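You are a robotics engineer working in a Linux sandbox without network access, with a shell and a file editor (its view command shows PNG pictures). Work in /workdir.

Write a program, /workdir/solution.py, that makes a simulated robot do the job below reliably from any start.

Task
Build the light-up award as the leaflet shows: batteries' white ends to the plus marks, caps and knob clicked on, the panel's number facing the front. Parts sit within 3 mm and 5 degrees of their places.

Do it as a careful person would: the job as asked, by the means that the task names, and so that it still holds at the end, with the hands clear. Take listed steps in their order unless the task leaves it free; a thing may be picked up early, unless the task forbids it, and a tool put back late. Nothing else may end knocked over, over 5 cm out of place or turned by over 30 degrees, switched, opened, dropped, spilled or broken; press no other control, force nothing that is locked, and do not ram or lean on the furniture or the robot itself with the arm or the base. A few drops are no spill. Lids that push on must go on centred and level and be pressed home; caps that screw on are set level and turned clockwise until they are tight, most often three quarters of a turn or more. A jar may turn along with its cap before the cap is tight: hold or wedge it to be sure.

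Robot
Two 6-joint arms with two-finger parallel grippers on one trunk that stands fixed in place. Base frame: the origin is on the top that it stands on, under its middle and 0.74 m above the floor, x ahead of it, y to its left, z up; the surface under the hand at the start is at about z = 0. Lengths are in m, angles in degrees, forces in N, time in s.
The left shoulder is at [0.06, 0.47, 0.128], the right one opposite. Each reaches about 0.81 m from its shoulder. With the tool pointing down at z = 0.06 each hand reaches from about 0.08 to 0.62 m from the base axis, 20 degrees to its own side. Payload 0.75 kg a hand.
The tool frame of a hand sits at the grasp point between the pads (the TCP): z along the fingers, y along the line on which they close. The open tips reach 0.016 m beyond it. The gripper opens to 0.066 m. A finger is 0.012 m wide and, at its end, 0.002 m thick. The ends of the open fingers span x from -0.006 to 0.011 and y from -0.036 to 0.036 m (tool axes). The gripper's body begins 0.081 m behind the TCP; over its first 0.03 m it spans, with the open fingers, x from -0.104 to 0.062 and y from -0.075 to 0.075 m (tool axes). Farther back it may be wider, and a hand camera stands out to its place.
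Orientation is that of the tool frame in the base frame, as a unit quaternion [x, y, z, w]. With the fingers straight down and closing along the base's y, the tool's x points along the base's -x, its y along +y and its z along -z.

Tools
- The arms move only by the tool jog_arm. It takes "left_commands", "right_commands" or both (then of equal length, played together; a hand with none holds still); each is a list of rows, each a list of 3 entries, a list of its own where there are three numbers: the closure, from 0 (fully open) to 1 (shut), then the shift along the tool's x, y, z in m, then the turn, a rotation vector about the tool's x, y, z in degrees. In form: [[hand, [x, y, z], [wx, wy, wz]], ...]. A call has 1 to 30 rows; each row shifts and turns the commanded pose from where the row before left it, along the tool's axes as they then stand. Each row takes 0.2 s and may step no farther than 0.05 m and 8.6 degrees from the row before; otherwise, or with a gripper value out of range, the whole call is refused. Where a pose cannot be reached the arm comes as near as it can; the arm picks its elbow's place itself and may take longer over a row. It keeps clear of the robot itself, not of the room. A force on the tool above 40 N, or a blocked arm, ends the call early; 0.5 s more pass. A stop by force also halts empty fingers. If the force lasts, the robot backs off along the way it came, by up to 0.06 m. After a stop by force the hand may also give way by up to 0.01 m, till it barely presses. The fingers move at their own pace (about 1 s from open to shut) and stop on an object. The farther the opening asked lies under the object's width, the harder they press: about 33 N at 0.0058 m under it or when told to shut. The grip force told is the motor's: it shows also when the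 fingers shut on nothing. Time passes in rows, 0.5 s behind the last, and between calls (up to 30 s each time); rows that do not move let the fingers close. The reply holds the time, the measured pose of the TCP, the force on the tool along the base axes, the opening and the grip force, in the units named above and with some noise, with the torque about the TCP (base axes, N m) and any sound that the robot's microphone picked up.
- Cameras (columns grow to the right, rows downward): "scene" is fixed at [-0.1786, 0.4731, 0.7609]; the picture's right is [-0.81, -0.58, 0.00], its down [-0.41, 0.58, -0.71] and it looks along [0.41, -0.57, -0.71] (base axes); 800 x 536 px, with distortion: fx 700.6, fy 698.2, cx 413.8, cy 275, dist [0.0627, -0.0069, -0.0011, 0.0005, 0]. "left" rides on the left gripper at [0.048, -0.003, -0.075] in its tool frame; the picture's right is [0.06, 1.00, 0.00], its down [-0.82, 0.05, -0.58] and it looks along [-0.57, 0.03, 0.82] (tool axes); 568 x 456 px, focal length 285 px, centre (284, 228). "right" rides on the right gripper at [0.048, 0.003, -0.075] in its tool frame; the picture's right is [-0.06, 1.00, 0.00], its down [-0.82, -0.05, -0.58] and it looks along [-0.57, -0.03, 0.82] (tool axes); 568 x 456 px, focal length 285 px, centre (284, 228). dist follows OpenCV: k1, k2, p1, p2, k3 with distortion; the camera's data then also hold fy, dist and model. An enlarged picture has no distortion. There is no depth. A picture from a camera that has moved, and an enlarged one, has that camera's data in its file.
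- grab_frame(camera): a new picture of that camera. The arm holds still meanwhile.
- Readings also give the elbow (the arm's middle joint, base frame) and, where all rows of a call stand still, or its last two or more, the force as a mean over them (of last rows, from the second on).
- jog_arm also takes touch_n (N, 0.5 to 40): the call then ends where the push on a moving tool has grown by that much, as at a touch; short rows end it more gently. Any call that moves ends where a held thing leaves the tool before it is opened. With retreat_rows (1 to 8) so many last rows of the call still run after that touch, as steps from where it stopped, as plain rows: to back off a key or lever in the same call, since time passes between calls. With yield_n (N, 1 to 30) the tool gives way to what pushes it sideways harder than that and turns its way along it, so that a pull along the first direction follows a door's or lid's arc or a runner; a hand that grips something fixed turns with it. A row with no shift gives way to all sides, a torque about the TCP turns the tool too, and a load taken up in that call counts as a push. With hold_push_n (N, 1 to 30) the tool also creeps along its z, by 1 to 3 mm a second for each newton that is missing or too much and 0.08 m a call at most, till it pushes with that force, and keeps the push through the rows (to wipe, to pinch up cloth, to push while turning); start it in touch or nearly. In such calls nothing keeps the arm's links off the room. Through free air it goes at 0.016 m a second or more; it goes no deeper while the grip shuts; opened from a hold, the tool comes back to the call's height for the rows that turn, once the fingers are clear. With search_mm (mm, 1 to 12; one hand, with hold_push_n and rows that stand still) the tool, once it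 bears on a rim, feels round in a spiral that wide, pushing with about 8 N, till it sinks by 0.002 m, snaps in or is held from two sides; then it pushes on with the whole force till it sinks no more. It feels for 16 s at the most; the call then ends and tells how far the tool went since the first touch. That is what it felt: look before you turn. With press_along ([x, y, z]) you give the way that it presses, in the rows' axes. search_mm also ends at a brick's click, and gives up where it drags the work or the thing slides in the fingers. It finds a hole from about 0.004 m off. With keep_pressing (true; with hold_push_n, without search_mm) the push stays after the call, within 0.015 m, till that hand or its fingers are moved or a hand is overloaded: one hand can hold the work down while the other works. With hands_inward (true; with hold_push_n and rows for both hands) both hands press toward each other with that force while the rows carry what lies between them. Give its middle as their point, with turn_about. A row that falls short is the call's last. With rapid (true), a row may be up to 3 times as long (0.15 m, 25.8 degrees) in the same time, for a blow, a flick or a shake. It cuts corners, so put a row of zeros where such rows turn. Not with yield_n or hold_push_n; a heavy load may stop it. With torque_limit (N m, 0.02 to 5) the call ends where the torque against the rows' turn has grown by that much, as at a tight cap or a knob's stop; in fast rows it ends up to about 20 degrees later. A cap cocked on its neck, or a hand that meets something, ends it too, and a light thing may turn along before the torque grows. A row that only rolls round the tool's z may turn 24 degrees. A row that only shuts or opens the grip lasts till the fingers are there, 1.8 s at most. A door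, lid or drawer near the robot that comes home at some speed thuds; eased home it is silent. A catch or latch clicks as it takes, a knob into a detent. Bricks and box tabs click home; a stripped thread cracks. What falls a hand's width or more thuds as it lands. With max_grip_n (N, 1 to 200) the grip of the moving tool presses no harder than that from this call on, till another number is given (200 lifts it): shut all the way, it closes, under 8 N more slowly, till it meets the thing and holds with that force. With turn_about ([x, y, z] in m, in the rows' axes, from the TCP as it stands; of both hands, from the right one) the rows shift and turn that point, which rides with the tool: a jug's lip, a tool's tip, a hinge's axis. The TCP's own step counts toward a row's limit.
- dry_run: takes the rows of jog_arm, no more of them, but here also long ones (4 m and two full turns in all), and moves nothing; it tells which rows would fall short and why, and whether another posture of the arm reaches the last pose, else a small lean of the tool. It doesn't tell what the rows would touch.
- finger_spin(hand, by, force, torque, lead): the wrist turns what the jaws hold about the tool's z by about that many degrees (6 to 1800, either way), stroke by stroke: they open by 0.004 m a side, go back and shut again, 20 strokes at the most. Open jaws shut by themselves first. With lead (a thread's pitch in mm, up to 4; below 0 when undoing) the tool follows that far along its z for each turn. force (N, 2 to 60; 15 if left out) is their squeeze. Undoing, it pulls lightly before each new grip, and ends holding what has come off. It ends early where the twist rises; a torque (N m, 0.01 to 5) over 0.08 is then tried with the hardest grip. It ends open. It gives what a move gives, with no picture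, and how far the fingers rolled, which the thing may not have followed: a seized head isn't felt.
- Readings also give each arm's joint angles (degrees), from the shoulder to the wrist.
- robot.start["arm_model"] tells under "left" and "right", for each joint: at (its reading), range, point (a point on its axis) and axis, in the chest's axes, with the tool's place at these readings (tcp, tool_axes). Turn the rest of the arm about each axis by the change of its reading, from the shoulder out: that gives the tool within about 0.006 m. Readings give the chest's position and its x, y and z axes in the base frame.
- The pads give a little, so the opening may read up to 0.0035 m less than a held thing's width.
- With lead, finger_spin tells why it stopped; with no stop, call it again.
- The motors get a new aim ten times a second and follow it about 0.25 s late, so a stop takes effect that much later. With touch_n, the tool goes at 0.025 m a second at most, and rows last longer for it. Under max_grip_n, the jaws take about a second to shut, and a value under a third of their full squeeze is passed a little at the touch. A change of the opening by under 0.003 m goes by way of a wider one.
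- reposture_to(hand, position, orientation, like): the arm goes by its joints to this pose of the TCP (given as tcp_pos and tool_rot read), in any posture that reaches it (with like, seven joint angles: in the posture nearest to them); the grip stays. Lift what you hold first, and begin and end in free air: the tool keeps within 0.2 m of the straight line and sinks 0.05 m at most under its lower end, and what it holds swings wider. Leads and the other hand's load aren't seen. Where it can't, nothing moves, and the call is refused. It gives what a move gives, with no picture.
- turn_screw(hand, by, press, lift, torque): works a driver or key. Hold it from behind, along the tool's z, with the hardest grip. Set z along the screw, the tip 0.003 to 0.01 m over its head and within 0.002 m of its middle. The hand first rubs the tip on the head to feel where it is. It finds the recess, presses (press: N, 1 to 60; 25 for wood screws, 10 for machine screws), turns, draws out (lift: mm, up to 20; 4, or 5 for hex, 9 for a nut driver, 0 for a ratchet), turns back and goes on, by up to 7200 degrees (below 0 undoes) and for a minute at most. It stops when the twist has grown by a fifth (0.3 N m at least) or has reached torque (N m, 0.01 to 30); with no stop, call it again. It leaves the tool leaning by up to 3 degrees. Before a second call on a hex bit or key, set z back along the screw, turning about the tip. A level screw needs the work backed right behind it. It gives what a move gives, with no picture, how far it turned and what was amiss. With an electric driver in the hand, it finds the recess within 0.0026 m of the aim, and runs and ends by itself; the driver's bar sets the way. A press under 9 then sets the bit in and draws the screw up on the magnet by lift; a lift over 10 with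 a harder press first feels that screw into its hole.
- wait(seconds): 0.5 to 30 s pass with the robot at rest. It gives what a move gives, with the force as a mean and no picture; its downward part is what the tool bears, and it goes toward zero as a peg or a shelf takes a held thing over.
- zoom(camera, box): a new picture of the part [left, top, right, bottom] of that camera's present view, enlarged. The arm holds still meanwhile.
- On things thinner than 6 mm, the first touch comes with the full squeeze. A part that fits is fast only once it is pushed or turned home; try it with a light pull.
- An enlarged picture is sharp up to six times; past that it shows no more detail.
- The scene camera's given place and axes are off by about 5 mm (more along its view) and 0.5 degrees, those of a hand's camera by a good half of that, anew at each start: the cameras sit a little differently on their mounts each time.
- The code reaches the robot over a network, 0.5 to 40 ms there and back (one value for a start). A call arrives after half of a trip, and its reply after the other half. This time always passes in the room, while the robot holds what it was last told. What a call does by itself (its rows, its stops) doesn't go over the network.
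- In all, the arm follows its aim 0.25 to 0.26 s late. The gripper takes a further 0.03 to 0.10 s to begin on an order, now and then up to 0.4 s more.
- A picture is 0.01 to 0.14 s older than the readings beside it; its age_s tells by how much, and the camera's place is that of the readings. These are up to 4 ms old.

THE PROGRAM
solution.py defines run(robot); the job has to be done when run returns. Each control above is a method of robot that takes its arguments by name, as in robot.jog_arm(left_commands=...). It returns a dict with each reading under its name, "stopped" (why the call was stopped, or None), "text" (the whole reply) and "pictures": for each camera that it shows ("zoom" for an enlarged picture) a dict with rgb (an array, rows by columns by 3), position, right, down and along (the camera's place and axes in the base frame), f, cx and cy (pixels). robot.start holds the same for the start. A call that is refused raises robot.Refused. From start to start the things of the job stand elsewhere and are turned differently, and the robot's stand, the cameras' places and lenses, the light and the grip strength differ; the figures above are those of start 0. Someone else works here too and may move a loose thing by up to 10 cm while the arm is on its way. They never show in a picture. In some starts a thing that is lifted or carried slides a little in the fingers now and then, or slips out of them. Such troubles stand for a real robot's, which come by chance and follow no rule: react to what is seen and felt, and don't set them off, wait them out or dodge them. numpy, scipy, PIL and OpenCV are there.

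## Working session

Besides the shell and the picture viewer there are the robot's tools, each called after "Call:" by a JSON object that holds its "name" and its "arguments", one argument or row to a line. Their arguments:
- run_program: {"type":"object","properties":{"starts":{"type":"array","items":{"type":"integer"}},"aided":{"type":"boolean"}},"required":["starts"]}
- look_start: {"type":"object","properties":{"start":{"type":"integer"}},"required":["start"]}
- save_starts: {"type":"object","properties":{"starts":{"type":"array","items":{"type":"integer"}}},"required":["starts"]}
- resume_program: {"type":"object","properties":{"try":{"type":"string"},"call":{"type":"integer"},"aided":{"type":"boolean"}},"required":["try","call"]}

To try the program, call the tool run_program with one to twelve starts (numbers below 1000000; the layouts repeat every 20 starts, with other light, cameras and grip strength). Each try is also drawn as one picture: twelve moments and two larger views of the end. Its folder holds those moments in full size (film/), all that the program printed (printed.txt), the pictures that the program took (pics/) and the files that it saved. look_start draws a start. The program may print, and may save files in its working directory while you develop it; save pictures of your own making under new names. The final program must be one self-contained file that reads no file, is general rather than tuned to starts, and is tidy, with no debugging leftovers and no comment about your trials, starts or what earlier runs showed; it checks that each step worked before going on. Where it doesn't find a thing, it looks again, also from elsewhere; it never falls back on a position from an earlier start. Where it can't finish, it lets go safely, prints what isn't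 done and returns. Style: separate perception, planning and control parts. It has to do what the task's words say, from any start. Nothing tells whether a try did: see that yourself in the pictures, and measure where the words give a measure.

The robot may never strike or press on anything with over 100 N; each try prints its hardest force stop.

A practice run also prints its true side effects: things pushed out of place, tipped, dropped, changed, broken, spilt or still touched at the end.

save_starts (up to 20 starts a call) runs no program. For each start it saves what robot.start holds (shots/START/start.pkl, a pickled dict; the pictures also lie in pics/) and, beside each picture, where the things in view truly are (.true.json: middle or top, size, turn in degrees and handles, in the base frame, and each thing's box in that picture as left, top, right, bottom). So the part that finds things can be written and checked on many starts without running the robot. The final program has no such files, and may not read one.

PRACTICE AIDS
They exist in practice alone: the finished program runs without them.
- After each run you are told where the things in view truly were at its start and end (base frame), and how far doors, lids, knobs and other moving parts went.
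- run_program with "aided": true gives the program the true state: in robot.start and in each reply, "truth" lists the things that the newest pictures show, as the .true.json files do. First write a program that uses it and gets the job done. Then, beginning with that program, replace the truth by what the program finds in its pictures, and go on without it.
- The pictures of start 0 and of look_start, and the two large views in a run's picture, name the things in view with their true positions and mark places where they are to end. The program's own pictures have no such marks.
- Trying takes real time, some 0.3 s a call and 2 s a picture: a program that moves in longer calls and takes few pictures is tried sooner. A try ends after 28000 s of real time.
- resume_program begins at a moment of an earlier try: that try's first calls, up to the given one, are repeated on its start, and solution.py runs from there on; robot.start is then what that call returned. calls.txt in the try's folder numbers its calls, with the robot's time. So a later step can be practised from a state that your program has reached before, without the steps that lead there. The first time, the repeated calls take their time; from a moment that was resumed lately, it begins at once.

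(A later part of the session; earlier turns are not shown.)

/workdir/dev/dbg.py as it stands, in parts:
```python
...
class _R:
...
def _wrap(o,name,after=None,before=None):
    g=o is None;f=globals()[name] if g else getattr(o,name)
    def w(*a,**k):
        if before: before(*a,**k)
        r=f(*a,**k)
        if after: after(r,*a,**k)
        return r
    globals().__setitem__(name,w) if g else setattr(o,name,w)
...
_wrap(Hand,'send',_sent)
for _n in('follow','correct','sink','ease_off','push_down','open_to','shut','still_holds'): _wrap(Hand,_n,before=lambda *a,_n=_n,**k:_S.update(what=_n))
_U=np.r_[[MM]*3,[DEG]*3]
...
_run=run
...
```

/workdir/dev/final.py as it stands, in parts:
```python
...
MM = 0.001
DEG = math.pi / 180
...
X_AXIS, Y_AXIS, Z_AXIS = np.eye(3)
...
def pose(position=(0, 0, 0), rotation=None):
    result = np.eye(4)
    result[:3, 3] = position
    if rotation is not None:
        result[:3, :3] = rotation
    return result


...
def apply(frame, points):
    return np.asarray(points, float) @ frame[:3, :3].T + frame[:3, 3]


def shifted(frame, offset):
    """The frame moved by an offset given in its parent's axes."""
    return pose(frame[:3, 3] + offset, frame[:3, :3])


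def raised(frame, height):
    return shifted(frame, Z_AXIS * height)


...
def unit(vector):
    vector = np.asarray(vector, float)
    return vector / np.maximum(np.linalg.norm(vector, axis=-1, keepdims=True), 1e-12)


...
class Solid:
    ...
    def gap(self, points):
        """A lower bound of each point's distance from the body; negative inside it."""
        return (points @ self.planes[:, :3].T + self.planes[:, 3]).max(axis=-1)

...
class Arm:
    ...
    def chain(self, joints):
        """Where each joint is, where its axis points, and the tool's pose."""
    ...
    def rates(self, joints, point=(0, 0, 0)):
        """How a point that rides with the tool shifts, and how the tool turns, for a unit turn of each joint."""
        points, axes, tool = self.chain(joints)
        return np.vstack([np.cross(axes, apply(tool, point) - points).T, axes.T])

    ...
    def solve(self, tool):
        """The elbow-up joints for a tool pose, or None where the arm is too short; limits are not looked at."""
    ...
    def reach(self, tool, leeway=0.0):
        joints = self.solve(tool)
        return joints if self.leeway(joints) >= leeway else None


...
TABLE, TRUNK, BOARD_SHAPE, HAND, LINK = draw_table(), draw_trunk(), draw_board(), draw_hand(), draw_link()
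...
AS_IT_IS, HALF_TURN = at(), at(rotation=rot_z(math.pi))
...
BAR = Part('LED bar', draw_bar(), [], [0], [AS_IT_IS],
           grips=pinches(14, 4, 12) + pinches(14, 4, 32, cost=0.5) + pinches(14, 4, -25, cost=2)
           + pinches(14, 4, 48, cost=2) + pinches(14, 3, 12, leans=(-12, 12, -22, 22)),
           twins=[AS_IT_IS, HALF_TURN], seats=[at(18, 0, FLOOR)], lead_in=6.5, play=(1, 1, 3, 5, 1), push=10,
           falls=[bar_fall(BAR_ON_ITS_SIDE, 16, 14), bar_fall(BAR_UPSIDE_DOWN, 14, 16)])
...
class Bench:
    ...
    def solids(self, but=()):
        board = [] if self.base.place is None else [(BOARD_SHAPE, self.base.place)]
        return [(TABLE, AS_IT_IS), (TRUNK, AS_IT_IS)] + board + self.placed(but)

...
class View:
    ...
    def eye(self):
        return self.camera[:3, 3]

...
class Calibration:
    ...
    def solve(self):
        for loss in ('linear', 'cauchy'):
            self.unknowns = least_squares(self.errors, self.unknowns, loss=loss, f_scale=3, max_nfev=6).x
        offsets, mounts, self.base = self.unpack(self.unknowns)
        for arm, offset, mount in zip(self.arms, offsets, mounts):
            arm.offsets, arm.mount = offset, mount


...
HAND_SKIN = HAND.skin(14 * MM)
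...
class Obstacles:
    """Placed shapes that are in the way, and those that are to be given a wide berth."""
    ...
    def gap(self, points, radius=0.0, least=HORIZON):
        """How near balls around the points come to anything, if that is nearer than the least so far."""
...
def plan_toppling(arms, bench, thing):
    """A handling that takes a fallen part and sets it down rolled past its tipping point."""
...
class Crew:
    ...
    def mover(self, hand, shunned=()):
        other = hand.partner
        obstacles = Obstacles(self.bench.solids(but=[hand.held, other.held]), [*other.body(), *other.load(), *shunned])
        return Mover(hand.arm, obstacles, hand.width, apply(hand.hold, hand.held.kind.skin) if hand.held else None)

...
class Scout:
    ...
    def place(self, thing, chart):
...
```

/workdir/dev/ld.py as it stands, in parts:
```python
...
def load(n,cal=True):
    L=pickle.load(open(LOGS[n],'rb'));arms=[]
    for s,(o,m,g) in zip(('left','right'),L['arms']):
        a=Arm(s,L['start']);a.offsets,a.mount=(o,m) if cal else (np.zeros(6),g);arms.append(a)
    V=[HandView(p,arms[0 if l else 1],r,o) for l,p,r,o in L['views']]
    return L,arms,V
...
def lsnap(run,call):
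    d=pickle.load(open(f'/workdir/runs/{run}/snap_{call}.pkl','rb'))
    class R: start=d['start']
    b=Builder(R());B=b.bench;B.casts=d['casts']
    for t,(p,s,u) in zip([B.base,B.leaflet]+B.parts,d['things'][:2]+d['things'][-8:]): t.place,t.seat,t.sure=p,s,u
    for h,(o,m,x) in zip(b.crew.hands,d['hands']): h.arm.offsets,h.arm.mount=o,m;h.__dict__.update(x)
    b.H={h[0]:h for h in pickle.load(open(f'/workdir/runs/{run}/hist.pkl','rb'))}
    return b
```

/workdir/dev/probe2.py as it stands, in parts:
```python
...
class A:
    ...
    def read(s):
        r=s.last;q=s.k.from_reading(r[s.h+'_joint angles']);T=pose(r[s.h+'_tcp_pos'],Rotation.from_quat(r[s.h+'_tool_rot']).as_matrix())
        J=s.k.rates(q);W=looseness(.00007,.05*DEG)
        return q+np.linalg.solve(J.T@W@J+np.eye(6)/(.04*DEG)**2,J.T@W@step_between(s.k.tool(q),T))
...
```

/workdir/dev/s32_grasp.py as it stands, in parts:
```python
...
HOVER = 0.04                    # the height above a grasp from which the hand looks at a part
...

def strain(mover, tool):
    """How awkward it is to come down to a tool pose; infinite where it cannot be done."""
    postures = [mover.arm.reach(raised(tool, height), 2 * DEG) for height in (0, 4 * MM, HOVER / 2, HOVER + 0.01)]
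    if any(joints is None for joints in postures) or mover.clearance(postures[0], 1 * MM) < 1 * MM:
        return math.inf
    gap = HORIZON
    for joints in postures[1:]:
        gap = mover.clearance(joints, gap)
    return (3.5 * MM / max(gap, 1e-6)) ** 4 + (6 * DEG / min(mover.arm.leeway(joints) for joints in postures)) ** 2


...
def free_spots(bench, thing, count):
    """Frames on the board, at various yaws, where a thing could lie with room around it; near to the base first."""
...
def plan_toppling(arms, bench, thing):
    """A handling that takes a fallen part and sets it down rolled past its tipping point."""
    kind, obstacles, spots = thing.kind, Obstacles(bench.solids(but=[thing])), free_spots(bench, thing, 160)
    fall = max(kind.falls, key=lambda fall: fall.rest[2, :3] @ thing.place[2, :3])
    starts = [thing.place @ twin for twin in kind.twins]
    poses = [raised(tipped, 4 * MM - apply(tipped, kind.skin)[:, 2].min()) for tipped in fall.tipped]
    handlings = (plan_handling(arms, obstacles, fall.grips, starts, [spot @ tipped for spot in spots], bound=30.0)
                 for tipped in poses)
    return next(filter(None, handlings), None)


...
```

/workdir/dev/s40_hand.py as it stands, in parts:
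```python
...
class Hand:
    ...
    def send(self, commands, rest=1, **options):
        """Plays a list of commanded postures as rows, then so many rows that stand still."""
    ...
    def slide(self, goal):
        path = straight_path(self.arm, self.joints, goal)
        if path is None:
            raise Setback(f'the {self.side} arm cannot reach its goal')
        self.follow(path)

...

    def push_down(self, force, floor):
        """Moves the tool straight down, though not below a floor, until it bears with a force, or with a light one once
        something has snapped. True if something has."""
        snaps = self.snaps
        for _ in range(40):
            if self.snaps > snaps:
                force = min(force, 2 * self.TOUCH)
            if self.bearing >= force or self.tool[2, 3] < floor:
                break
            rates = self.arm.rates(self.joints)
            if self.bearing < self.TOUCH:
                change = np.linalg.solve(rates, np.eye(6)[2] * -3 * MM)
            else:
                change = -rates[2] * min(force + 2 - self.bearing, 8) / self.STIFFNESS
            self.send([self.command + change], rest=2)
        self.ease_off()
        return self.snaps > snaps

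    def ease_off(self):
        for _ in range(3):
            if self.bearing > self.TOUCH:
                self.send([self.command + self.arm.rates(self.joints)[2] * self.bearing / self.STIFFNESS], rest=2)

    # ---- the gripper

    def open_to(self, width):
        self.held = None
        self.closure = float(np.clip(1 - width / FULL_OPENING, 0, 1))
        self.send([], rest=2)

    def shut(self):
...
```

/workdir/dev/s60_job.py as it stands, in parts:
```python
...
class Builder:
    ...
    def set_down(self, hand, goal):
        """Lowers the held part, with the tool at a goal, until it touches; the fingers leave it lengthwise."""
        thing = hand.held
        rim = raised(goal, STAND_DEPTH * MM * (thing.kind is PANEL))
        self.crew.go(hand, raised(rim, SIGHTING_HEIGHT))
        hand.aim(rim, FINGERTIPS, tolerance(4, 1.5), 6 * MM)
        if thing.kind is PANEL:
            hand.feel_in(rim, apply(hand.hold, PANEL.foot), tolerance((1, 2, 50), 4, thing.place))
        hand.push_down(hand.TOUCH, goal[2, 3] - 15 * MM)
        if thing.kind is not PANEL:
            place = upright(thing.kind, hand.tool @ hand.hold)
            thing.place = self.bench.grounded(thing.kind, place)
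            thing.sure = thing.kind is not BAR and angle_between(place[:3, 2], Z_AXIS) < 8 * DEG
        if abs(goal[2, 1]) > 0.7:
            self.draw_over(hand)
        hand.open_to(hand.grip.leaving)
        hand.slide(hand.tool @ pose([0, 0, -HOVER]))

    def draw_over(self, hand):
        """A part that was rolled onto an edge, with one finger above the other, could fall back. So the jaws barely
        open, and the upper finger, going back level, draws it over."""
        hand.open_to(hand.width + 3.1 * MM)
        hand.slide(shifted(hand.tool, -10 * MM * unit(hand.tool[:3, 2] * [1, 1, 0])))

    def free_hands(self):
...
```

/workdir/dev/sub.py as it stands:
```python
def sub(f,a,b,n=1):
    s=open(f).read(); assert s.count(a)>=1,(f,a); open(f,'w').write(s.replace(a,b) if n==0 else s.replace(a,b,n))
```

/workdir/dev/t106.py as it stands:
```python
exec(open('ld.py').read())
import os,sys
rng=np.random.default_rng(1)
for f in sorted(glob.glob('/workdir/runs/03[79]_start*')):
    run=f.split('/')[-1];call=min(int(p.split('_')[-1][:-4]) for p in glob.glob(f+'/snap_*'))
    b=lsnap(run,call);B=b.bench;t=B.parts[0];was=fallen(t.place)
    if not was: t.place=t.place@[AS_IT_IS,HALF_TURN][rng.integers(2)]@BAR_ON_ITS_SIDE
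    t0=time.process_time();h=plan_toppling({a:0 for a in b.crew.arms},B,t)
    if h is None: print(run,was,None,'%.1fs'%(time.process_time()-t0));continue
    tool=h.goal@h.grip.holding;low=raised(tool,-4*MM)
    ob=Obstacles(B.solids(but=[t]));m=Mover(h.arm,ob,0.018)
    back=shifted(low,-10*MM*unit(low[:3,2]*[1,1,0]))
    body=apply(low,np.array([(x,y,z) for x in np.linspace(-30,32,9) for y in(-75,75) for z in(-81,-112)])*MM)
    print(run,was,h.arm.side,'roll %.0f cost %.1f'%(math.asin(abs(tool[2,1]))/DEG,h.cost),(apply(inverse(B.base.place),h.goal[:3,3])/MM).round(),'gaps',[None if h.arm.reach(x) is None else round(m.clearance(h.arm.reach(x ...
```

```bash
cd /workdir/runs; for d in 044_start*; do echo "$d $(grep -E 'FOUND LED|PICK LED|SETBACK|SETDOWN' $d/log.txt | awk '{ if ($2=="PICK") printf "P%s(%s) ", substr($5,1,1), $6; else if ($2=="FOUND") printf "F%s ", $NF; else if ($2=="SETDOWN") printf "down "; else printf "setback " }')"; grep -B2 -A2 "open_to.* w 1[789]" $d/log.txt | cut -c1-110; done
```

```text
044_start166 Pl(STOP) down F0.00 Pl(STOP) down F1.00 
[106]     l push_down [288.5 225.7  33.9] b 9.9 w 15.0 part [-63.1 296.6   4.1]
[107]     l ease_off [288.8 226.3  34.4] b 1.8 w 15.0 part [-62.6 297.1   4.8]
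[108]     l open_to [289.  225.8  34.7] b 0.9 w 17.7
[109]     l follow [281.8 224.6  38.7] b -10.2 w 17.7
[110]     l open_to [281.8 224.6  38.8] b -9.7 w 21.8
--
[142]     l push_down [288.3 193.5  32.8] b 5.3 w 15.0 part [-64.1 298.8   2.9]
[143]     l ease_off [288.2 193.1  33. ] b 3.1 w 15.0 part [-64.1 298.4   3.1]
[144]     l open_to [288.5 193.1  33.4] b 3.5 w 18.0
[145]     l follow [280.2 193.   36.4] b -8.9 w 18.0
[146]     l open_to [279.8 193.2  36.7] b -8.7 w 21.8
044_start168 Pl(STOP) down setback F0.00 Pl(STOP) down setback F0.00 Pl(STOP) down setback F0.00 Pl(STOP) down setback F0.00 Pl(STOP) down setback F0.00 Pl(STOP) down setback F0.00 Pl(STOP) down setback F0.00 Pl(STOP) down setback F0.00 Pl(STOP) down setback F0.00 Pl(STOP) down setback F0.00 Pl(STOP) down setback F1.00 
[103]     l push_down [280.  292.3  34.9] b 15.1 w 15.0 part [-65.  296.1   5.1]
[104]     l ease_off [281.4 292.   38.1] b -4.6 w 15.0 part [-63.4 295.7   8.5]
[105]     l open_to [281.5 292.1  38.3] b -5.4 w 18.0
[106]     l follow [271.5 290.4  39.9] b -11.9 w 18.0
[107]     l open_to [271.4 290.6  39.9] b -8.4 w 21.9
--
[143]     l push_down [281.  293.9  34.2] b 13.0 w 15.0 part [-63.5 297.8   4. ]
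[144]     l ease_off [282.9 295.2  37. ] b -5.7 w 15.0 part [-61.2 299.1   6.9]
[145]     l open_to [282.6 295.6  36.8] b -8.7 w 18.0
[146]     l follow [273.9 294.2  39.3] b -12.0 w 18.0
[147]     l open_to [273.9 294.4  39.3] b -8.8 w 21.9
--
[186]     l push_down [279.5 291.   34.6] b 14.5 w 15.0 part [-64.3 294.5   4. ]
[187]     l ease_off [281.5 290.2  37.7] b -4.7 w 15.0 part [-62.  293.4   7.2]
[188]     l open_to [281.3 291.2  37.4] b -8.8 w 18.0
[189]     l follow [272.7 290.7  39.2] b -12.1 w 18.0
[190]     l open_to [272.7 290.8  39.2] b -8.4 w 21.9
--
[226]     l push_down [280.5 294.3  33.5] b 9.8 w 15.0 part [-64.6 298.    3.4]
[227]     l ease_off [281.2 293.   35.4] b -2.7 w 15.0 part [-63.7 296.5   5.5]
[228]     l open_to [281.5 292.9  35.7] b -2.4 w 18.0
[229]     l follow [272.7 291.5  38.3] b -11.8 w 18.0
[230]     l open_to [272.7 291.8  38.2] b -8.4 w 21.9
--
[266]     l push_down [281.1 293.9  33.8] b 16.7 w 15.0 part [-63.3 297.9   3.5]
[267]     l ease_off [283.5 293.9  37.4] b -3.9 w 15.0 part [-60.5 297.8   7.4]
[268]     l open_to [283.2 294.8  37.5] b -9.0 w 18.0
[269]     l follow [273.3 294.3  38.7] b -12.2 w 18.0
[270]     l open_to [273.3 294.6  38.6] b -8.4 w 21.9
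--
[307]     l ease_off [282.  292.5  34.4] b 6.1 w 15.0 part [-62.5 296.8   4.1]
[308]     l ease_off [283.7 293.1  35.6] b -3.8 w 15.0 part [-60.7 297.4   5.5]
[309]     l open_to [283.7 293.8  36.4] b -6.8 w 18.0
[310]     l follow [275.3 292.9  38.1] b -11.8 w 18.0
[311]     l open_to [275.2 293.8  37.8] b -9.8 w 21.9
--
[349]     l push_down [280.7 293.8  33.9] b 18.3 w 15.0 part [-64.6 297.3   4. ]
[350]     l ease_off [282.7 293.7  38.4] b -3.0 w 15.0 part [-62.1 297.    8.8]
[351]     l open_to [282.7 293.9  38.3] b -4.2 w 18.0
[352]     l follow [273.8 293.6  40.9] b -12.6 w 18.0
[353]     l open_to [273.8 293.9  40.9] b -8.7 w 21.9
--
[390]     l push_down [280.  292.1  33.9] b 18.2 w 15.0 part [-64.6 296.9   3.7]
[391]     l ease_off [281.9 291.6  37.2] b -4.2 w 15.0 part [-62.4 296.2   7.2]
[392]     l open_to [281.4 292.5  37. ] b -8.7 w 18.0
[393]     l follow [272.3 290.8  37.9] b -11.2 w 18.0
[394]     l open_to [272.3 291.   37.9] b -8.6 w 21.9
--
[433]     l ease_off [281.9 293.8  34.1] b 9.2 w 15.0 part [-63.3 297.4   4.3]
[434]     l ease_off [284.  293.9  36.9] b -5.6 w 15.0 part [-61.  297.4   7.2]
[435]     l open_to [283.8 294.8  36.6] b -8.2 w 18.0
[436]     l follow [273.8 293.6  39.8] b -11.2 w 18.0
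[437]     l open_to [273.6 294.4  39.8] b -10.1 w 21.9
--
[472]     l push_down [281.8 294.7  33.8] b 17.1 w 15.0 part [-63.4 297.    3.8]
[473]     l ease_off [284.2 295.6  37.3] b -5.7 w 15.0 part [-60.7 297.9   7.7]
[474]     l open_to [283.6 296.5  36.9] b -8.7 w 18.0
[475]     l follow [274.9 296.1  38.1] b -12.6 w 18.0
[476]     l open_to [274.9 296.4  38. ] b -8.5 w 21.9
--
[511]     l push_down [280.2 293.7  33.5] b 6.0 w 15.0 part [-64.4 298.1   3.1]
[512]     l ease_off [280.2 293.8  34. ] b 1.7 w 15.0 part [-64.4 298.2   3.7]
[513]     l open_to [280.2 294.6  34.2] b -8.6 w 18.0
[514]     l follow [272.6 293.5  35.1] b -12.0 w 18.0
[515]     l open_to [272.7 293.7  35.3] b -5.3 w 21.0
044_start172 Pl(STOP) down F1.00 
[105]     l push_down [178.4 139.8  31.9] b 5.4 w 14.9 part [-113.9   47.1    1.5]
[106]     l ease_off [178.7 139.3  32. ] b 1.9 w 14.9 part [-113.6   46.6    1.7]
[107]     l open_to [179.2 139.   32.1] b 3.9 w 17.9
[108]     l follow [172.2 140.5  32.4] b -2.8 w 17.9
[109]     l open_to [172.2 140.7  33.3] b -2.3 w 21.6
044_start188 Pl(STOP) setback F0.00 Pl(STOP) down setback F0.00 Pl(STOP) down setback F0.00 Pl(STOP) down setback F0.00 Pl(STOP) down setback F0.00 Pl(STOP) down setback F0.00 Pl(STOP) down setback F0.00 Pl(STOP) down setback F0.00 Pl(STOP) down setback F0.00 Pl(STOP) down setback F0.00 Pl(STOP) down setback F0.00 Pl(STOP) down setback setback 
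[123]     l ease_off [280.1 293.9  35.1] b 5.4 w 15.1 part [-62.8 298.5   4.9]
[124]     l ease_off [280.4 293.7  35.8] b -3.6 w 15.1 part [-62.4 298.2   5.6]
[125]     l open_to [280.8 295.2  36.2] b -4.5 w 18.0
[126] NEWKEY left hand out of reach, approached as far as the arm can row 1 (row 1: the arm would meet the rob
[126] SETBACK the left arm stopped: row 1 (row 1: the arm would meet the robot's body; short by 0.003 m and 0.
--
[160]     l push_down [279.6 293.4  34.3] b 12.8 w 15.1 part [-64.3 297.    4.4]
[161]     l ease_off [281.4 292.2  37.1] b -3.1 w 15.1 part [-62.  295.5   7.4]
[162]     l open_to [281.4 292.3  37.2] b -7.9 w 18.0
[163]     l follow [272.8 291.3  39.2] b -12.2 w 18.0
[164]     l open_to [272.6 291.5  39.1] b -6.1 w 22.0
--
[200]     l push_down [279.7 291.6  34.5] b 20.8 w 15.1 part [-63.2 296.1   4.1]
[201]     l ease_off [283.6 292.4  39.9] b -5.2 w 15.1 part [-58.7 296.8   9.9]
[202]     l open_to [283.2 291.7  40.2] b -7.5 w 18.0
[203]     l follow [274.6 289.6  41.6] b -12.0 w 18.0
[204]     l open_to [274.3 289.9  41.5] b -6.4 w 22.0
--
[241]     l push_down [281.8 296.2  33.7] b 17.0 w 15.1 part [-63.1 298.7   4.3]
[242]     l ease_off [284.2 296.7  38. ] b -5.8 w 15.1 part [-60.3 299.1   8.8]
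[243]     l open_to [284.5 297.1  38.8] b -5.9 w 18.0
[244]     l follow [277.5 297.6  40.9] b -12.2 w 18.0
[245]     l open_to [277.3 297.7  40.9] b -6.8 w 22.0
--
[280]     l push_down [279.4 293.6  34.6] b 11.1 w 15.1 part [-63.3 297.2   4.1]
[281]     l ease_off [279.9 294.   36.4] b -3.6 w 15.1 part [-62.6 297.5   6.1]
[282]     l open_to [279.9 294.5  36.5] b -7.8 w 18.0
[283]     l follow [273.7 292.8  37.4] b -10.7 w 18.0
[284]     l open_to [273.5 292.7  37.4] b -6.1 w 22.0
--
[320]     l push_down [281.  292.6  33.8] b 15.9 w 15.1 part [-63.8 296.4   4.3]
[321]     l ease_off [283.9 293.9  37.4] b -5.1 w 15.1 part [-60.6 297.6   8.1]
[322]     l open_to [284.3 294.   37.6] b -6.0 w 18.0
[323]     l follow [274.9 293.1  38.1] b -11.7 w 18.0
[324]     l open_to [274.4 293.1  38.1] b -6.9 w 22.0
--
[361]     l push_down [279.5 292.7  34.4] b 11.7 w 15.1 part [-64.2 297.2   4.4]
[362]     l ease_off [281.5 293.1  36.9] b -5.1 w 15.1 part [-62.  297.5   7.1]
[363]     l open_to [281.3 293.5  36.7] b -7.5 w 18.0
[364]     l follow [272.8 292.2  37.8] b -11.6 w 18.0
[365]     l open_to [272.6 292.5  37.7] b -7.9 w 22.0
--
[403]     l push_down [279.7 293.4  34.5] b 10.8 w 15.1 part [-63.2 297.5   4.1]
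[404]     l ease_off [280.7 293.7  35.9] b 1.2 w 15.1 part [-62.1 297.8   5.6]
[405]     l open_to [281.7 294.4  37. ] b -0.1 w 18.0
[406]     l follow [274.4 294.2  38.8] b -12.0 w 18.0
[407]     l open_to [273.9 294.3  38.7] b -6.2 w 22.0
--
[445]     l ease_off [281.9 293.   34.8] b 5.4 w 15.1 part [-61.5 296.7   4.7]
[446]     l ease_off [283.9 294.5  36.7] b -4.3 w 15.1 part [-59.3 298.2   6.8]
[447]     l open_to [283.9 294.6  36.8] b -7.6 w 18.0
[448]     l follow [276.4 293.5  39.7] b -11.2 w 18.0
[449]     l open_to [276.1 293.7  39.6] b -7.9 w 22.0
--
[487]     l push_down [282.4 296.8  33.7] b 18.7 w 15.1 part [-62.5 299.    4.2]
[488]     l ease_off [284.6 297.2  38.4] b -6.7 w 15.1 part [-59.7 299.4   9.2]
[489]     l open_to [285.6 297.5  39.4] b -6.4 w 18.0
[490]     l follow [277.4 297.3  40.1] b -11.7 w 18.0
[491]     l open_to [277.1 297.5  40. ] b -6.9 w 22.0
--
[526]     l push_down [279.7 293.9  34.3] b 11.6 w 15.1 part [-63.6 297.5   4.1]
[527]     l ease_off [281.2 293.2  36.4] b -4.8 w 15.1 part [-61.9 296.6   6.3]
[528]     l open_to [281.2 293.   36.6] b -7.6 w 18.0
[529]     l follow [272.3 292.   38.4] b -11.9 w 18.0
[530]     l open_to [271.9 292.   38.3] b -6.7 w 22.0
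044_start206 Pl(STOP) down F0.00 Pl(STOP) down F1.00 
[108]     l ease_off [289.7 223.3  35. ] b 6.6 w 15.0 part [-63.4 295.1   5.8]
[109]     l ease_off [291.3 224.2  36.6] b -4.6 w 15.0 part [-61.4 296.    7.6]
[110]     l open_to [292.4 224.6  36.6] b -4.9 w 17.7
[111]     l follow [284.2 224.5  40. ] b -9.8 w 17.7
[112]     l open_to [283.9 224.8  39.9] b -9.7 w 21.8
--
[148]     l push_down [289.8 206.1  33.5] b 6.1 w 15.0 part [-63.5 299.    3.8]
[149]     l ease_off [290.2 205.7  33.6] b 2.1 w 15.0 part [-63.  298.6   3.9]
[150]     l open_to [291.  205.2  33.4] b 3.0 w 18.0
[151]     l follow [282.5 205.1  34.9] b -9.2 w 17.7
[152]     l open_to [282.4 205.1  34.9] b -5.8 w 21.8
044_start208 Pl(STOP) down setback F1.00 
[102]     l push_down [279.4 293.6  34.7] b 6.6 w 15.0 part [-64.1 297.    4.3]
[103]     l ease_off [279.5 293.3  34.9] b 3.6 w 15.0 part [-63.9 296.7   4.5]
[104]     l open_to [279.3 294.4  34.9] b -7.7 w 18.2
[105] NEWKEY left hand out of reach, approached as far as the arm can row 1 (row 1: the arm would meet the rob
[105] SETBACK the left arm stopped: row 1 (row 1: the arm would meet the robot's body; short by 0.004 m and 0.
044_start212 Pl(STOP) down F1.00 
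[105]     l push_down [179.6 141.3  31.5] b 5.1 w 14.9 part [-112.5   49.1    1.8]
[106]     l ease_off [179.6 141.   31.5] b 2.6 w 14.9 part [-112.6   48.8    1.8]
[107]     l open_to [179.5 141.1  31.6] b 2.3 w 17.6
[108]     l follow [173.  140.7  32.5] b -1.4 w 17.8
[109]     l open_to [173.  140.7  33. ] b -1.4 w 21.0
```

```bash
cd /workdir/dev; cat s30_plan.py; grep -n -A12 "def draw_trunk" s1*.py
```

```text
# ======================================================================================================================
# Planning: clearance, routes and places to look from
# ======================================================================================================================

HORIZON = 0.04       # clearances beyond this all count the same
TRAVEL_CLEARANCE = 0.02
STRAY_TOP = BOARD_TOP + 0.012       # as high as things may lie that have been moved unseen
HAND_SKIN = HAND.skin(14 * MM)
FINGER_SKINS = {side: np.vstack([finger.solids[0].skin(4 * MM), finger.skin(10 * MM)])
                for side, finger in FINGERS.items()}


class Obstacles:
    """Placed shapes that are in the way, and those that are to be given a wide berth."""

    def __init__(self, placed, shunned=(), above=-math.inf):
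        solids = [(solid, place, berth) for group, berth in ((placed, 0.0), (shunned, 0.025))
                  for shape, place in group for solid in shape.solids
                  if apply(place, solid.corners)[:, 2].max() > above]
        self.planes = [solid.planes @ inverse(place) - [0, 0, 0, berth] for solid, place, berth in solids]
        self.low = np.array([apply(place, solid.corners).min(axis=0) - berth for solid, place, berth in solids])
        self.high = np.array([apply(place, solid.corners).max(axis=0) + berth for solid, place, berth in solids])

    def gap(self, points, radius=0.0, least=HORIZON):
        """How near balls around the points come to anything, if that is nearer than the least so far."""
        apart = np.maximum(self.low - points.max(axis=0), points.min(axis=0) - self.high).max(axis=1) - radius
        for index in np.argsort(apart):
            if apart[index] >= least:
                break
            planes = self.planes[index]
            gap = (points @ planes[:, :3].T + planes[:, 3]).max(axis=1).min() - radius
            least = min(least, max(gap, apart[index]))
        return least


class Mover:
    """An arm among obstacles, with its jaws at some opening and perhaps a load (points in the tool's frame)."""

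    def __init__(self, arm, obstacles, opening, load=None):
        self.arm, self.obstacles, self.load = arm, obstacles, load
        self.fingers = [skin + [0, side * opening / 2, 0] for side, skin in FINGER_SKINS.items()]

    def clearance(self, joints, enough=HORIZON):
        points, _, tool = self.arm.chain(joints)
        least = self.obstacles.gap(np.linspace(points[2], points[3], 6), 0.055, enough)
        least = self.obstacles.gap(apply(tool, HAND_SKIN), 0.005, least)
        for skin in self.fingers + ([] if self.load is None else [self.load]):
            least = self.obstacles.gap(apply(tool, skin), 0.0, least)
        return least

    def headroom(self, joints, enough=HORIZON):
        """The clearance, also from whatever may lie about on the table."""
        riding = np.vstack(self.fingers + ([] if self.load is None else [self.load]))
        return self.clearance(joints, min(enough, apply(self.arm.tool(joints), riding)[:, 2].min() - STRAY_TOP))

    def exits(self, joints):
        """Ways up from a posture into free air: straight up, back along the fingers, by the shoulder, or aslant."""
        tool, needed = self.arm.tool(joints), min(self.clearance(joints), 0.008) - 0.002
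        lever = np.linalg.norm(tool[:2, 3] - self.arm.shoulder[:2])
        styles = (lambda rise: self.arm.reach(raised(tool, rise), -3 * DEG),
                  lambda rise: self.arm.reach(tool @ pose([0, 0, -rise]), -3 * DEG),
                  lambda rise: joints - np.eye(6)[1] * rise / max(lever, 0.3),
                  lambda rise: self.arm.reach(shifted(tool, [0.4 * rise, 0, rise]), -3 * DEG),
                  lambda rise: self.arm.reach(shifted(tool, [-0.4 * rise, 0, rise]), -3 * DEG))
        found = [[joints]] if self.headroom(joints) >= TRAVEL_CLEARANCE else []
        for style in styles:
            path = [joints]
            for count in range(1, 17):
                after = style(count * 0.015)
                if after is None or np.abs(after - path[-1]).max() > 25 * DEG:
                    break
                if self.clearance(after, needed) < needed:
                    break
                path = path + [after]
                if count in (1, 2, 3, 5, 7, 10, 13, 16) and self.headroom(after) >= TRAVEL_CLEARANCE:
                    found.append(path)
        return found

    def crossing(self, first, last, needed):
        """The joints turned evenly from one posture to another, or None if that comes too near to something."""
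        reach = np.array([0.6, 0.6, 0.5, 0.25, 0.25, 0.15])
        count = math.ceil(max(np.linalg.norm((last - first) * reach) / 0.025, 1))
        path = list(np.linspace(first, last, count + 1)[1:])
        middle_first = sorted(range(count - 1), key=lambda index: abs(index - count / 2))
        return path if all(self.headroom(path[index], needed) >= needed for index in middle_first) else None

    def route(self, start, goal):
        """Legs of a path that keeps clear of everything, each a list of postures; None if there is none."""
        needed = min(self.headroom(start), self.headroom(goal), TRAVEL_CLEARANCE)
        near = np.abs(goal - start).max() < 12 * DEG
        direct = self.crossing(start, goal, 0.8 * needed if near and needed > 0 else TRAVEL_CLEARANCE)
        if direct:
            return [direct]
        pairs = sorted(itertools.product(self.exits(start), self.exits(goal)),
                       key=lambda pair: len(pair[0]) + len(pair[1]))
        for out, back in pairs:
            across = self.crossing(out[-1], back[-1], TRAVEL_CLEARANCE)
            if across:
                return [leg for leg in (out[1:], across, back[-2::-1]) if leg]
        return None


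def straight_path(arm, start, goal, step=0.01):
    """Postures that take the tool straight to a goal, or None if one is out of reach."""
    first = arm.tool(start)
    between = step_between(first, goal)
    count = math.ceil(max(np.linalg.norm(between[:3]) / step, np.linalg.norm(between[3:]) / (4 * DEG), 1))
    path = [arm.reach(blend(first, goal, share), -4 * DEG) for share in np.arange(1, count + 1) / count]
    return None if any(joints is None for joints in path) else path


CLEAR_RAY = unit([-0.2, 0, 1])      # in the tool's axes: the middle of what a hand's camera sees above the fingertips


def looking_at(arm, target, ray, yaw, distance):
    """The tool pose from which the hand's camera sees a target along a ray, with the picture turned by a yaw."""
    plumb = rot_z(yaw) @ DOWN
    rotation = turn_onto(plumb @ CLEAR_RAY, ray) @ plumb
    return pose(target - unit(ray) * distance - rotation @ arm.mount[:3, 3], rotation)


def survey_poses(arm):
    """High poses from which a hand's camera sees its half of the table."""
    side = np.sign(arm.shoulder[1])
    rows = ((0.13, 0.15), (0.27, 0.2), (0.41, 0.26), (0.56, 0.29))      # x of what is looked at, and of the camera
    poses = []
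    for y, order in ((0.38, 1), (0.17, -1)):
        for x, eye_x in rows[::order]:
            ray = np.array([x - eye_x, 0, -0.37])
            poses.append(looking_at(arm, np.array([x, side * y, 0]), ray, 0.0, np.linalg.norm(ray)))
    return poses


def varied_poses(arm, target, chance):
    """A long, varied series of poses that show a target from well above it."""
    for _ in range(3000):
        ray = np.r_[chance.uniform(-0.8, 0.8, 2), -1]
        tool = looking_at(arm, target, ray, chance.uniform(-100, 100) * DEG, chance.uniform(0.22, 0.32))
        if tool[2, 3] > 0.185 and arm.reach(tool, 3 * DEG) is not None:
            yield tool


def vantage_poses(mover, target, azimuths, dips, distances):
    """Free poses from which a hand's camera sees a target; the earlier angles and distances are preferred."""
    options = itertools.product(enumerate(azimuths), enumerate(dips), enumerate(distances))
    for option in sorted(options, key=lambda option: sum(rank for rank, _ in option)):
        azimuth, dip, distance = (value for _, value in option)
        for yaw in range(0, 360, 30):
            tool = looking_at(mover.arm, target, rot_z(azimuth) @ rot_y(dip) @ X_AXIS, yaw * DEG, distance)
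            joints = mover.arm.reach(tool, 3 * DEG)
            if joints is not None and mover.headroom(joints) > TRAVEL_CLEARANCE:
                yield tool
s11_parts.py:82:def draw_trunk():
s11_parts.py-83-    """The robot's mast and the feet of its arms."""
s11_parts.py-84-    shape = Shape()
s11_parts.py-85-    shape.solid(circle(0, 0, 60, 8), 0, 80)
s11_parts.py-86-    shape.solid(circle(0, 0, 42, 8), 0, 1000)
s11_parts.py-87-    for y in (-470, 470):
s11_parts.py-88-        shape.solid(circle(60, y, 108, 8), 0, 22)
s11_parts.py-89-        shape.solid(circle(60, y, 70, 8), 0, 170)
s11_parts.py-90-    return shape
s11_parts.py-91-
s11_parts.py-92-
s11_parts.py-93-def draw_board():
s11_parts.py-94-    """The board with its stand, rails and pegs, in the base's frame."""
```

```bash
cd /workdir/runs; sed -n '/^\[96\] SETDOWN/,/INSTALL/p' 044_start168/log.txt | cut -c1-130 | head -24; grep -h "would meet" 0[0-3]*/log.txt 04[0-3]*/log.txt | grep SETBACK | wc -l; grep -l "would meet" */log.txt; sed -n 1,110p ../dev/s05_kin.py
```

```text
1
019_start103/log.txt
044_start168/log.txt
044_start188/log.txt
044_start208/log.txt


class Arm:
    """One arm's joints (waist, shoulder, elbow, forearm roll, wrist pitch, wrist roll; signed as the right arm's),
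    and its calibration: what to add to the joints' readings, and where the camera sits on the tool."""

    UPPER_ARM = np.array([0.0595, 0.0, 0.3])
    FOREARM = 0.3
    WRIST = 0.1997
    LOWEST = np.array([-170, -100, 14, -170, -100, -170]) * DEG
    HIGHEST = np.array([170, 66, 170, 170, 122, 170]) * DEG

    def __init__(self, side, start):
        self.side = side
        self.signs = np.array([-1, 1, 1, -1, 1, -1]) if side == 'left' else np.ones(6)
        self.shoulder = np.array(start['arm_model'][side]['point'][1]) + np.round(start['chest position'], 3)
        self.offsets = np.zeros(6)
        self.mount = np.eye(4)

    def from_reading(self, angles):
        return np.delete(angles, 2) * DEG * self.signs

    def chain(self, joints):
        """Where each joint is, where its axis points, and the tool's pose."""
        waist = rot_z(joints[0])
        upper = waist @ rot_y(joints[1])
        fore = upper @ rot_y(joints[2])
        rolled = fore @ rot_z(joints[3])
        tool = rolled @ rot_y(joints[4]) @ rot_z(joints[5])
        elbow = self.shoulder + upper @ self.UPPER_ARM
        wrist = elbow + fore[:, 2] * self.FOREARM
        points = np.array([self.shoulder, self.shoulder, elbow, wrist, wrist, wrist])
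        axes = np.array([Z_AXIS, waist[:, 1], waist[:, 1], fore[:, 2], rolled[:, 1], tool[:, 2]])
        return points, axes, pose(wrist + tool[:, 2] * self.WRIST, tool)

    def tool(self, joints):
        return self.chain(joints)[2]

    def rates(self, joints, point=(0, 0, 0)):
        """How a point that rides with the tool shifts, and how the tool turns, for a unit turn of each joint."""
        points, axes, tool = self.chain(joints)
        return np.vstack([np.cross(axes, apply(tool, point) - points).T, axes.T])

    def refined(self, joints, tool, trust):
        """Joint angles corrected to agree with a reading of the tool's pose."""
        rates = self.rates(joints)
        weighted = rates.T @ trust
        return joints + np.linalg.solve(weighted @ rates + np.eye(6) / (0.04 * DEG) ** 2,
                                        weighted @ difference(self.tool(joints), tool))

    def solve(self, tool):
        """The elbow-up joints for a tool pose, or None where the arm is too short; limits are not looked at."""
        wrist = tool[:3, 3] - tool[:3, 2] * self.WRIST - self.shoulder
        upper, crank = np.linalg.norm(self.UPPER_ARM), math.atan2(self.UPPER_ARM[0], self.UPPER_ARM[2])
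        cosine = (wrist @ wrist - upper ** 2 - self.FOREARM ** 2) / (2 * upper * self.FOREARM)
        if abs(cosine) > 1:
            return None
        bend = math.acos(cosine)
        lean = (math.atan2(math.hypot(*wrist[:2]), wrist[2])
                - math.atan2(self.FOREARM * math.sin(bend), upper + self.FOREARM * cosine))
        hand = (rot_z(heading(wrist)) @ rot_y(lean + bend)).T @ tool[:3, :3]
        return np.array([heading(wrist), lean - crank, bend + crank, heading(hand[:, 2]),
                         math.acos(np.clip(hand[2, 2], -1, 1)), math.atan2(hand[2, 1], -hand[2, 0])])

    def leeway(self, joints):
        """How far the joint nearest to a limit is from it; below zero where the pose is out of reach."""
        if joints is None:
            return -1.0
        read = joints - self.offsets
        straight_wrist, straight_elbow = read[4] - 20 * DEG, read[2] - 26 * DEG
        return min((read - self.LOWEST).min(), (self.HIGHEST - read).min(), straight_wrist, straight_elbow)

    def reach(self, tool, leeway=0.0):
        joints = self.solve(tool)
        return joints if self.leeway(joints) >= leeway else None
```

```bash
cd /workdir/dev; cat > t107.py <<'EOF'
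exec(open('ld.py').read())
import re,os
ob=Obstacles([(TRUNK,AS_IT_IS)])
def info(arm,q):
    p,_,tool=arm.chain(q);hs=apply(tool,HAND_SKIN)
    link=np.linspace(p[2],p[3],12);up=np.linspace(p[1],p[2],12)
    return dict(q=(q/DEG).round(),wrist=(p[3]/MM).round(),hand=round(ob.gap(hs,0,1)/MM),fore=round(ob.gap(link,0,1)/MM),radial=round(np.linalg.norm((p[3]-arm.shoulder)[:2])/MM),wsh=round(np.linalg.norm(p[3]-arm.shoulder)/MM))
for run in('044_start168','044_start208','019_start103'):
    if not os.path.exists(f'../runs/{run}/hist.pkl'): print(run,'no hist');continue
    calls=[int(c) for c in re.findall(r'\[(\d+)\] SETBACK.*would meet',open(f'../runs/{run}/log.txt').read())]
    call=min(int(p.split('_')[-1][:-4]) for p in glob.glob(f'../runs/{run}/snap_*'))
    try: b=lsnap(run,call)
    except Exception as e: print(run,e);continue
    for c in calls[:3]:
        h=b.H[max(k for k in b.H if k<c)];hand=b.crew.hands[h[1]=='right']
        print(run,c,info(hand.arm,h[3]))
# smallest values ever commanded without complaint
rows=[]
for f in sorted(glob.glob('../runs/03[4-9]_start*/hist.pkl')):
    run=f.split('/')[-2]
    try: b=lsnap(run,min(int(p.split('_')[-1][:-4]) for p in glob.glob(f'../runs/{run}/snap_*')))
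    except Exception: continue
    for h in list(b.H.values()):
        arm=b.crew.hands[h[1]=='right'].arm;p=arm.chain(h[3])[0]
        rows.append((np.linalg.norm(p[3]-arm.shoulder),run,h[0],arm,h[3]))
rows.sort(key=lambda r:r[0]);seen=set()
for r in rows[:4000]:
    if r[1] not in seen and len(seen)<8: seen.add(r[1]);print(r[1],r[2],info(r[3],r[4]))
EOF
python t107.py; grep -B3 "would meet" ../runs/019_start103/log.txt | cut -c1-200 | head
```

```text
044_start168 no hist
044_start208 no hist
[2] NEWKEY left hand out of reach, approached as far as the arm can row 2 (row 2: the arm would meet the other arm; short by 0.01 m and 0.0 degrees)
[2] SETBACK the left arm stopped: row 2 (row 2: the arm would meet the other arm; short by 0.01 m and 0.0 degrees)
--
    r=f(*a,**k)
  File "solution.py", line 1445, in send
    raise Setback(f'the {self.side} arm stopped: {trouble}')
<run_path>.Setback: the left arm stopped: row 2 (row 2: the arm would meet the other arm; short by 0.01 m and 0.0 degrees)Traceback (most recent call last):
  File "/workdir/dev/t107.py", line 11, in <module>
    call=min(int(p.split('_')[-1][:-4]) for p in glob.glob(f'../runs/{run}/snap_*'))
ValueError: min() iterable argument is empty
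```

```bash
cd /workdir/dev; python - <<'EOF'
s=open('t107.py').read()
a=s.index("for run in(");b=s.index("# smallest")
s=s[:a]+'''for run in('044_start168','044_start206','044_start212'):
    b=lsnap(run,min(int(p.split('_')[-1][:-4]) for p in glob.glob(f'../runs/{run}/snap_*')));B=b.bench
    h=plan_toppling({a:0 for a in b.crew.arms},B,B.parts[0]);low=raised(h.goal@h.grip.holding,-4*MM)
    back=shifted(low,-10*MM*unit(low[:3,2]*[1,1,0]))
    for t in(low,back,back@pose([0,0,-0.04])): print(run,(t[:3,3]/MM).round(),info(h.arm,h.arm.solve(t)))
'''+s[b:]
open('t107.py','w').write(s)
EOF
python t107.py
```

```text
Traceback (most recent call last):
  File "/workdir/dev/t107.py", line 9, in <module>
    b=lsnap(run,min(int(p.split('_')[-1][:-4]) for p in glob.glob(f'../runs/{run}/snap_*')));B=b.bench
  File "<string>", line 53, in lsnap
FileNotFoundError: [Errno 2] No such file or directory: '/workdir/runs/044_start168/hist.pkl'
```

```bash
cd /workdir/dev; python - <<'EOF'
from sub import sub
sub('ld.py',"    b.H={h[0]:h for h in pickle.load(open(f'/workdir/runs/{run}/hist.pkl','rb'))}","    b.H={h[0]:h for p in glob.glob(f'/workdir/runs/{run}/hist.pkl') for h in pickle.load(open(p,'rb'))}")
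EOF
python t107.py
```

```text
044_start168 [280. 296.  33.] {'q': array([-76.,   8., 156.,  95.,  60., 107.]), 'wrist': array([104., 294., 127.]), 'hand': 32, 'fore': 86, 'radial': 181, 'wsh': 181}
044_start168 [270. 296.  33.] {'q': array([-79.,   8., 157.,  92.,  60., 107.]), 'wrist': array([ 94., 294., 127.]), 'hand': 23, 'fore': 83, 'radial': 179, 'wsh': 179}
044_start168 [235. 295.  52.] {'q': array([-91.,   2., 157.,  78.,  64., 113.]), 'wrist': array([ 58., 294., 146.]), 'hand': 5, 'fore': 72, 'radial': 176, 'wsh': 177}
044_start206 [288. 228.  33.] {'q': array([-78.,  14., 143.,  89.,  60., 116.]), 'wrist': array([112., 228., 127.]), 'hand': 58, 'fore': 117, 'radial': 247, 'wsh': 247}
044_start206 [278. 228.  33.] {'q': array([-80.,  14., 143.,  87.,  61., 116.]), 'wrist': array([102., 228., 127.]), 'hand': 54, 'fore': 114, 'radial': 246, 'wsh': 246}
044_start206 [243. 228.  52.] {'q': array([-89.,   9., 144.,  78.,  65., 120.]), 'wrist': array([ 66., 228., 146.]), 'hand': 53, 'fore': 104, 'radial': 242, 'wsh': 243}
044_start212 [176. 142.  33.] {'q': array([-100.,   23.,  124.,   66.,   72.,  124.]), 'wrist': array([  0., 140., 127.]), 'hand': 42, 'fore': 80, 'radial': 335, 'wsh': 335}
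044_start212 [166. 141.  33.] {'q': array([-102.,   24.,  124.,   64.,   73.,  124.]), 'wrist': array([-10., 140., 127.]), 'hand': 38, 'fore': 80, 'radial': 337, 'wsh': 337}
044_start212 [131. 141.  52.] {'q': array([-108.,   22.,  121.,   59.,   78.,  126.]), 'wrist': array([-45., 140., 146.]), 'hand': 24, 'fore': 91, 'radial': 347, 'wsh': 347}
036_start189 226 {'q': array([ 17., -20., 154., -76.,  39., 116.]), 'wrist': array([221., 519., 219.]), 'hand': 48, 'fore': 83, 'radial': 168, 'wsh': 191}
039_start216 412 {'q': array([ 25., -28., 152.,  92.,  44.,   3.]), 'wrist': array([ 207., -401.,  253.]), 'hand': 65, 'fore': 98, 'radial': 163, 'wsh': 205}
037_start196 399 {'q': array([ 25., -25., 151.,  93.,  44.,   3.]), 'wrist': array([ 215., -398.,  248.]), 'hand': 65, 'fore': 94, 'radial': 171, 'wsh': 209}
034_start176 426 {'q': array([ 24., -27., 151.,  92.,  45.,   4.]), 'wrist': array([ 212., -402.,  256.]), 'hand': 67, 'fore': 101, 'radial': 167, 'wsh': 210}
039_start208 112 {'q': array([-132.,   -4.,  150.,   51.,   74.,   14.]), 'wrist': array([-76., 317., 181.]), 'hand': 38, 'fore': 86, 'radial': 205, 'wsh': 212}
037_start186 167 {'q': array([-82.,   2., 148.,  83.,  58., 123.]), 'wrist': array([ 90., 254., 166.]), 'hand': 58, 'fore': 94, 'radial': 218, 'wsh': 222}
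039_start206 140 {'q': array([-19., -54., 147., -34.,  58., -70.]), 'wrist': array([148., 440., 337.]), 'hand': 34, 'fore': 167, 'radial': 93, 'wsh': 229}
039_start215 330 {'q': array([ 42., -16., 146.,   7.,  49.,   3.]), 'wrist': array([ 210., -333.,  236.]), 'hand': 65, 'fore': 102, 'radial': 204, 'wsh': 231}
```

```bash
cd /workdir/dev; python - <<'EOF'
from sub import sub
sub('s40_hand.py','''    def push_down(self, force, floor):
        """Moves the tool straight down, though not below a floor, until it bears with a force, or with a light one once
        something has snapped. True if something has."""
        snaps = self.snaps
''','''    def drift(self, shift):
        """Shifts the command as it is; friction makes the tool fall short of that, but never overshoot it."""
        self.send([self.command + np.linalg.solve(self.arm.rates(self.joints), np.r_[shift, 0, 0, 0])], rest=2)

    def bear_down(self, force, floor):
        """Moves the tool straight down, though not below a floor, until it bears with a force, or with a light one once
        something has snapped."""
        snaps = self.snaps
''')
sub('s40_hand.py','''            rates = self.arm.rates(self.joints)
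            if self.bearing < self.TOUCH:
                change = np.linalg.solve(rates, np.eye(6)[2] * -3 * MM)
            else:
                change = -rates[2] * min(force + 2 - self.bearing, 8) / self.STIFFNESS
            self.send([self.command + change], rest=2)
        self.ease_off()
        return self.snaps > snaps

    def ease_off(self):
        for _ in range(3):
            if self.bearing > self.TOUCH:
                self.send([self.command + self.arm.rates(self.joints)[2] * self.bearing / self.STIFFNESS], rest=2)
''','''            if self.bearing < self.TOUCH:
                self.drift(-3 * MM * Z_AXIS)
            else:
                self.bear_more(min(force + 2 - self.bearing, 8))

    def bear_more(self, force):
        self.send([self.command - self.arm.rates(self.joints)[2] * force / self.STIFFNESS], rest=2)

    def ease_off(self):
        for _ in range(3):
            if self.bearing > self.TOUCH:
                self.bear_more(-self.bearing)

    def push_down(self, force, floor):
        """Bears down and eases off again; True if something has snapped."""
        snaps = self.snaps
        self.bear_down(force, floor)
        self.ease_off()
        return self.snaps > snaps
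''')
sub('s60_job.py',"        hand.push_down(hand.TOUCH, goal[2, 3] - 15 * MM)\n","        hand.bear_down(hand.TOUCH, goal[2, 3] - 15 * MM)\n")
sub('s60_job.py',"        if abs(goal[2, 1]) > 0.7:\n","        if rolled(goal):\n")
sub('s60_job.py',"        hand.slide(shifted(hand.tool, -10 * MM * unit(hand.tool[:3, 2] * [1, 1, 0])))\n","        hand.drift(-(12 * unit(hand.tool[:3, 2] * [1, 1, 0]) + Z_AXIS) * MM)\n")
sub('s60_job.py','''        """A part that was rolled onto an edge, with one finger above the other, could fall back. So the jaws barely
        open, and the upper finger, going back level, draws it over."""
''','''        """A part that was rolled onto an edge could fall back. So the jaws barely open, and the upper finger, going
        back level, draws it over."""
''')
sub('s32_grasp.py','''def strain(mover, tool):
    """How awkward it is to come down to a tool pose; infinite where it cannot be done."""
    postures = [mover.arm.reach(raised(tool, height), 2 * DEG) for height in (0, 4 * MM, HOVER / 2, HOVER + 0.01)]
''','''def rolled(tool):
    """Whether one finger stands above the other."""
    return abs(tool[2, 1]) > 0.7


def strain(mover, tool):
    """How awkward it is to come down to a tool pose, and to get away from it; infinite where it cannot be done."""
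    way = [raised(tool, height) for height in (0, 4 * MM, HOVER / 2, HOVER + 0.01)]
    way += [tool @ pose([0, 0, -HOVER - 0.01])] * int(rolled(tool))
    postures = [mover.arm.reach(stage, 2 * DEG) for stage in way]
''')
sub('s32_grasp.py','''    """A handling that takes a fallen part and sets it down rolled past its tipping point."""
    kind, obstacles, spots = thing.kind, Obstacles(bench.solids(but=[thing])), free_spots(bench, thing, 160)
''','''    """A handling that takes a fallen part and sets it down elsewhere, rolled past its tipping point."""
    kind, obstacles = thing.kind, Obstacles(bench.solids(but=[thing]), [(TRUNK, AS_IT_IS)])
    spots = [spot for spot in free_spots(bench, thing, 160) if np.linalg.norm((spot - thing.place)[:2, 3]) > 0.04]
''')
sub('dbg.py',"'ease_off','push_down',","'ease_off','bear_down',")
EOF
sed -i 's/^    print(run,was,h.arm.side.*$/    print(run,was,h.arm.side,"roll %.0f cost %.1f"%(math.asin(abs(tool[2,1]))\/DEG,h.cost),(apply(inverse(B.base.place),h.goal[:3,3])\/MM).round(),"body %.1f"%(ob.gap(body)\/MM),"%.1fs"%(time.process_time()-t0),flush=True)/' t106.py; python t106.py
cat > e9.py <<'EOF'

class _Stop(Exception): pass
def _stop2(r,s,t):
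    if t.place[2,2]>0.7: raise _Stop
_wrap(Scout,'search',_stop2)
def _stop(self,kind,seat):
    _S['n']=_S.get('n',0)+1
    if kind is not BAR or _S['n']>5: raise _Stop
_wrap(Builder,'advance',before=_stop)
def run(robot):
    try: _run(_R(robot))
    except _Stop: print('stopped on purpose')
    pickle.dump(_S.get('hist'),open('hist.pkl','wb'))
EOF
./mk.sh e9.py
cat > top.sh <<'EOF'
#!/bin/bash
cd /workdir/runs; for d in $1*; do echo "$d $(grep -E 'FOUND LED|PICK LED|SETBACK|SETDOWN' $d/log.txt | awk '{ if ($2=="PICK") printf "P%s(%s) ", substr($5,1,1), $6; else if ($2=="FOUND") printf "F%s ", $NF; else if ($2=="SETDOWN") printf "down "; else printf "setback " }')"; [ -n "$2" ] && grep -B1 -A1 "open_to.* w 1[789]" $d/log.txt | cut -c1-62; done; true
EOF
chmod +x top.sh
```

```text
037_start183 False right roll 62 cost 5.2 [-115. -250.    7.] body 2.3 0.5s
037_start186 True left roll 62 cost 4.8 [-65. 300.   7.] body 4.9 0.1s
037_start191 False left roll 62 cost 4.0 [-65. 300.   7.] body 4.9 0.0s
037_start195 False left roll 62 cost 4.7 [-115.  300.    7.] body 4.9 0.3s
037_start196 False right roll 62 cost 4.4 [-115.  -50.    7.] body 4.9 0.2s
037_start197 False left roll 56 cost 4.9 [  7. 307.   7.] body 2.5 1.0s
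037_start198 False right roll 62 cost 5.7 [-115. -100.    7.] body 2.3 0.1s
037_start199 False left roll 62 cost 5.2 [-115.  300.    7.] body 2.3 0.5s
037_start200 False right roll 62 cost 4.1 [-115. -250.    7.] body 4.9 0.1s
037_start201 False left roll 62 cost 5.2 [  0. 310.   7.] body 4.9 0.4s
037_start202 False left roll 62 cost 4.4 [-115.  300.    7.] body 4.9 0.1s
037_start203 False right roll 62 cost 5.2 [-115. -200.    7.] body 2.3 0.6s
039_start205 False left roll 62 cost 5.6 [  0. 310.   7.] body 4.9 0.7s
039_start206 True left roll 62 cost 4.8 [-65. 300.   7.] body 4.9 0.1s
039_start207 False left roll 56 cost 4.5 [ 48. 243.   7.] body 3.0 1.7s
039_start208 True left roll 62 cost 4.5 [-65. 300.   7.] body 4.9 0.3s
039_start210 False left roll 62 cost 4.4 [-65. 300.   7.] body 4.9 0.1s
039_start211 False left roll 62 cost 4.0 [-65. 300.   7.] body 4.9 0.1s
039_start212 True left roll 62 cost 4.2 [-115.  100.    7.] body 4.9 0.1s
039_start213 False left roll 62 cost 5.2 [-55. 310.   7.] body 4.9 0.4s
039_start214 False left roll 62 cost 5.3 [-65. 300.   7.] body 2.3 0.1s
039_start215 False left roll 62 cost 4.7 [-115.  300.    7.] body 4.9 0.3s
039_start216 False right roll 62 cost 11.4 [-115.  -50.    7.] body 4.9 1.1s
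039_start217 False left roll 56 cost 5.0 [  7. 307.   7.] body 2.5 0.9s
2430 dev/final.py
```

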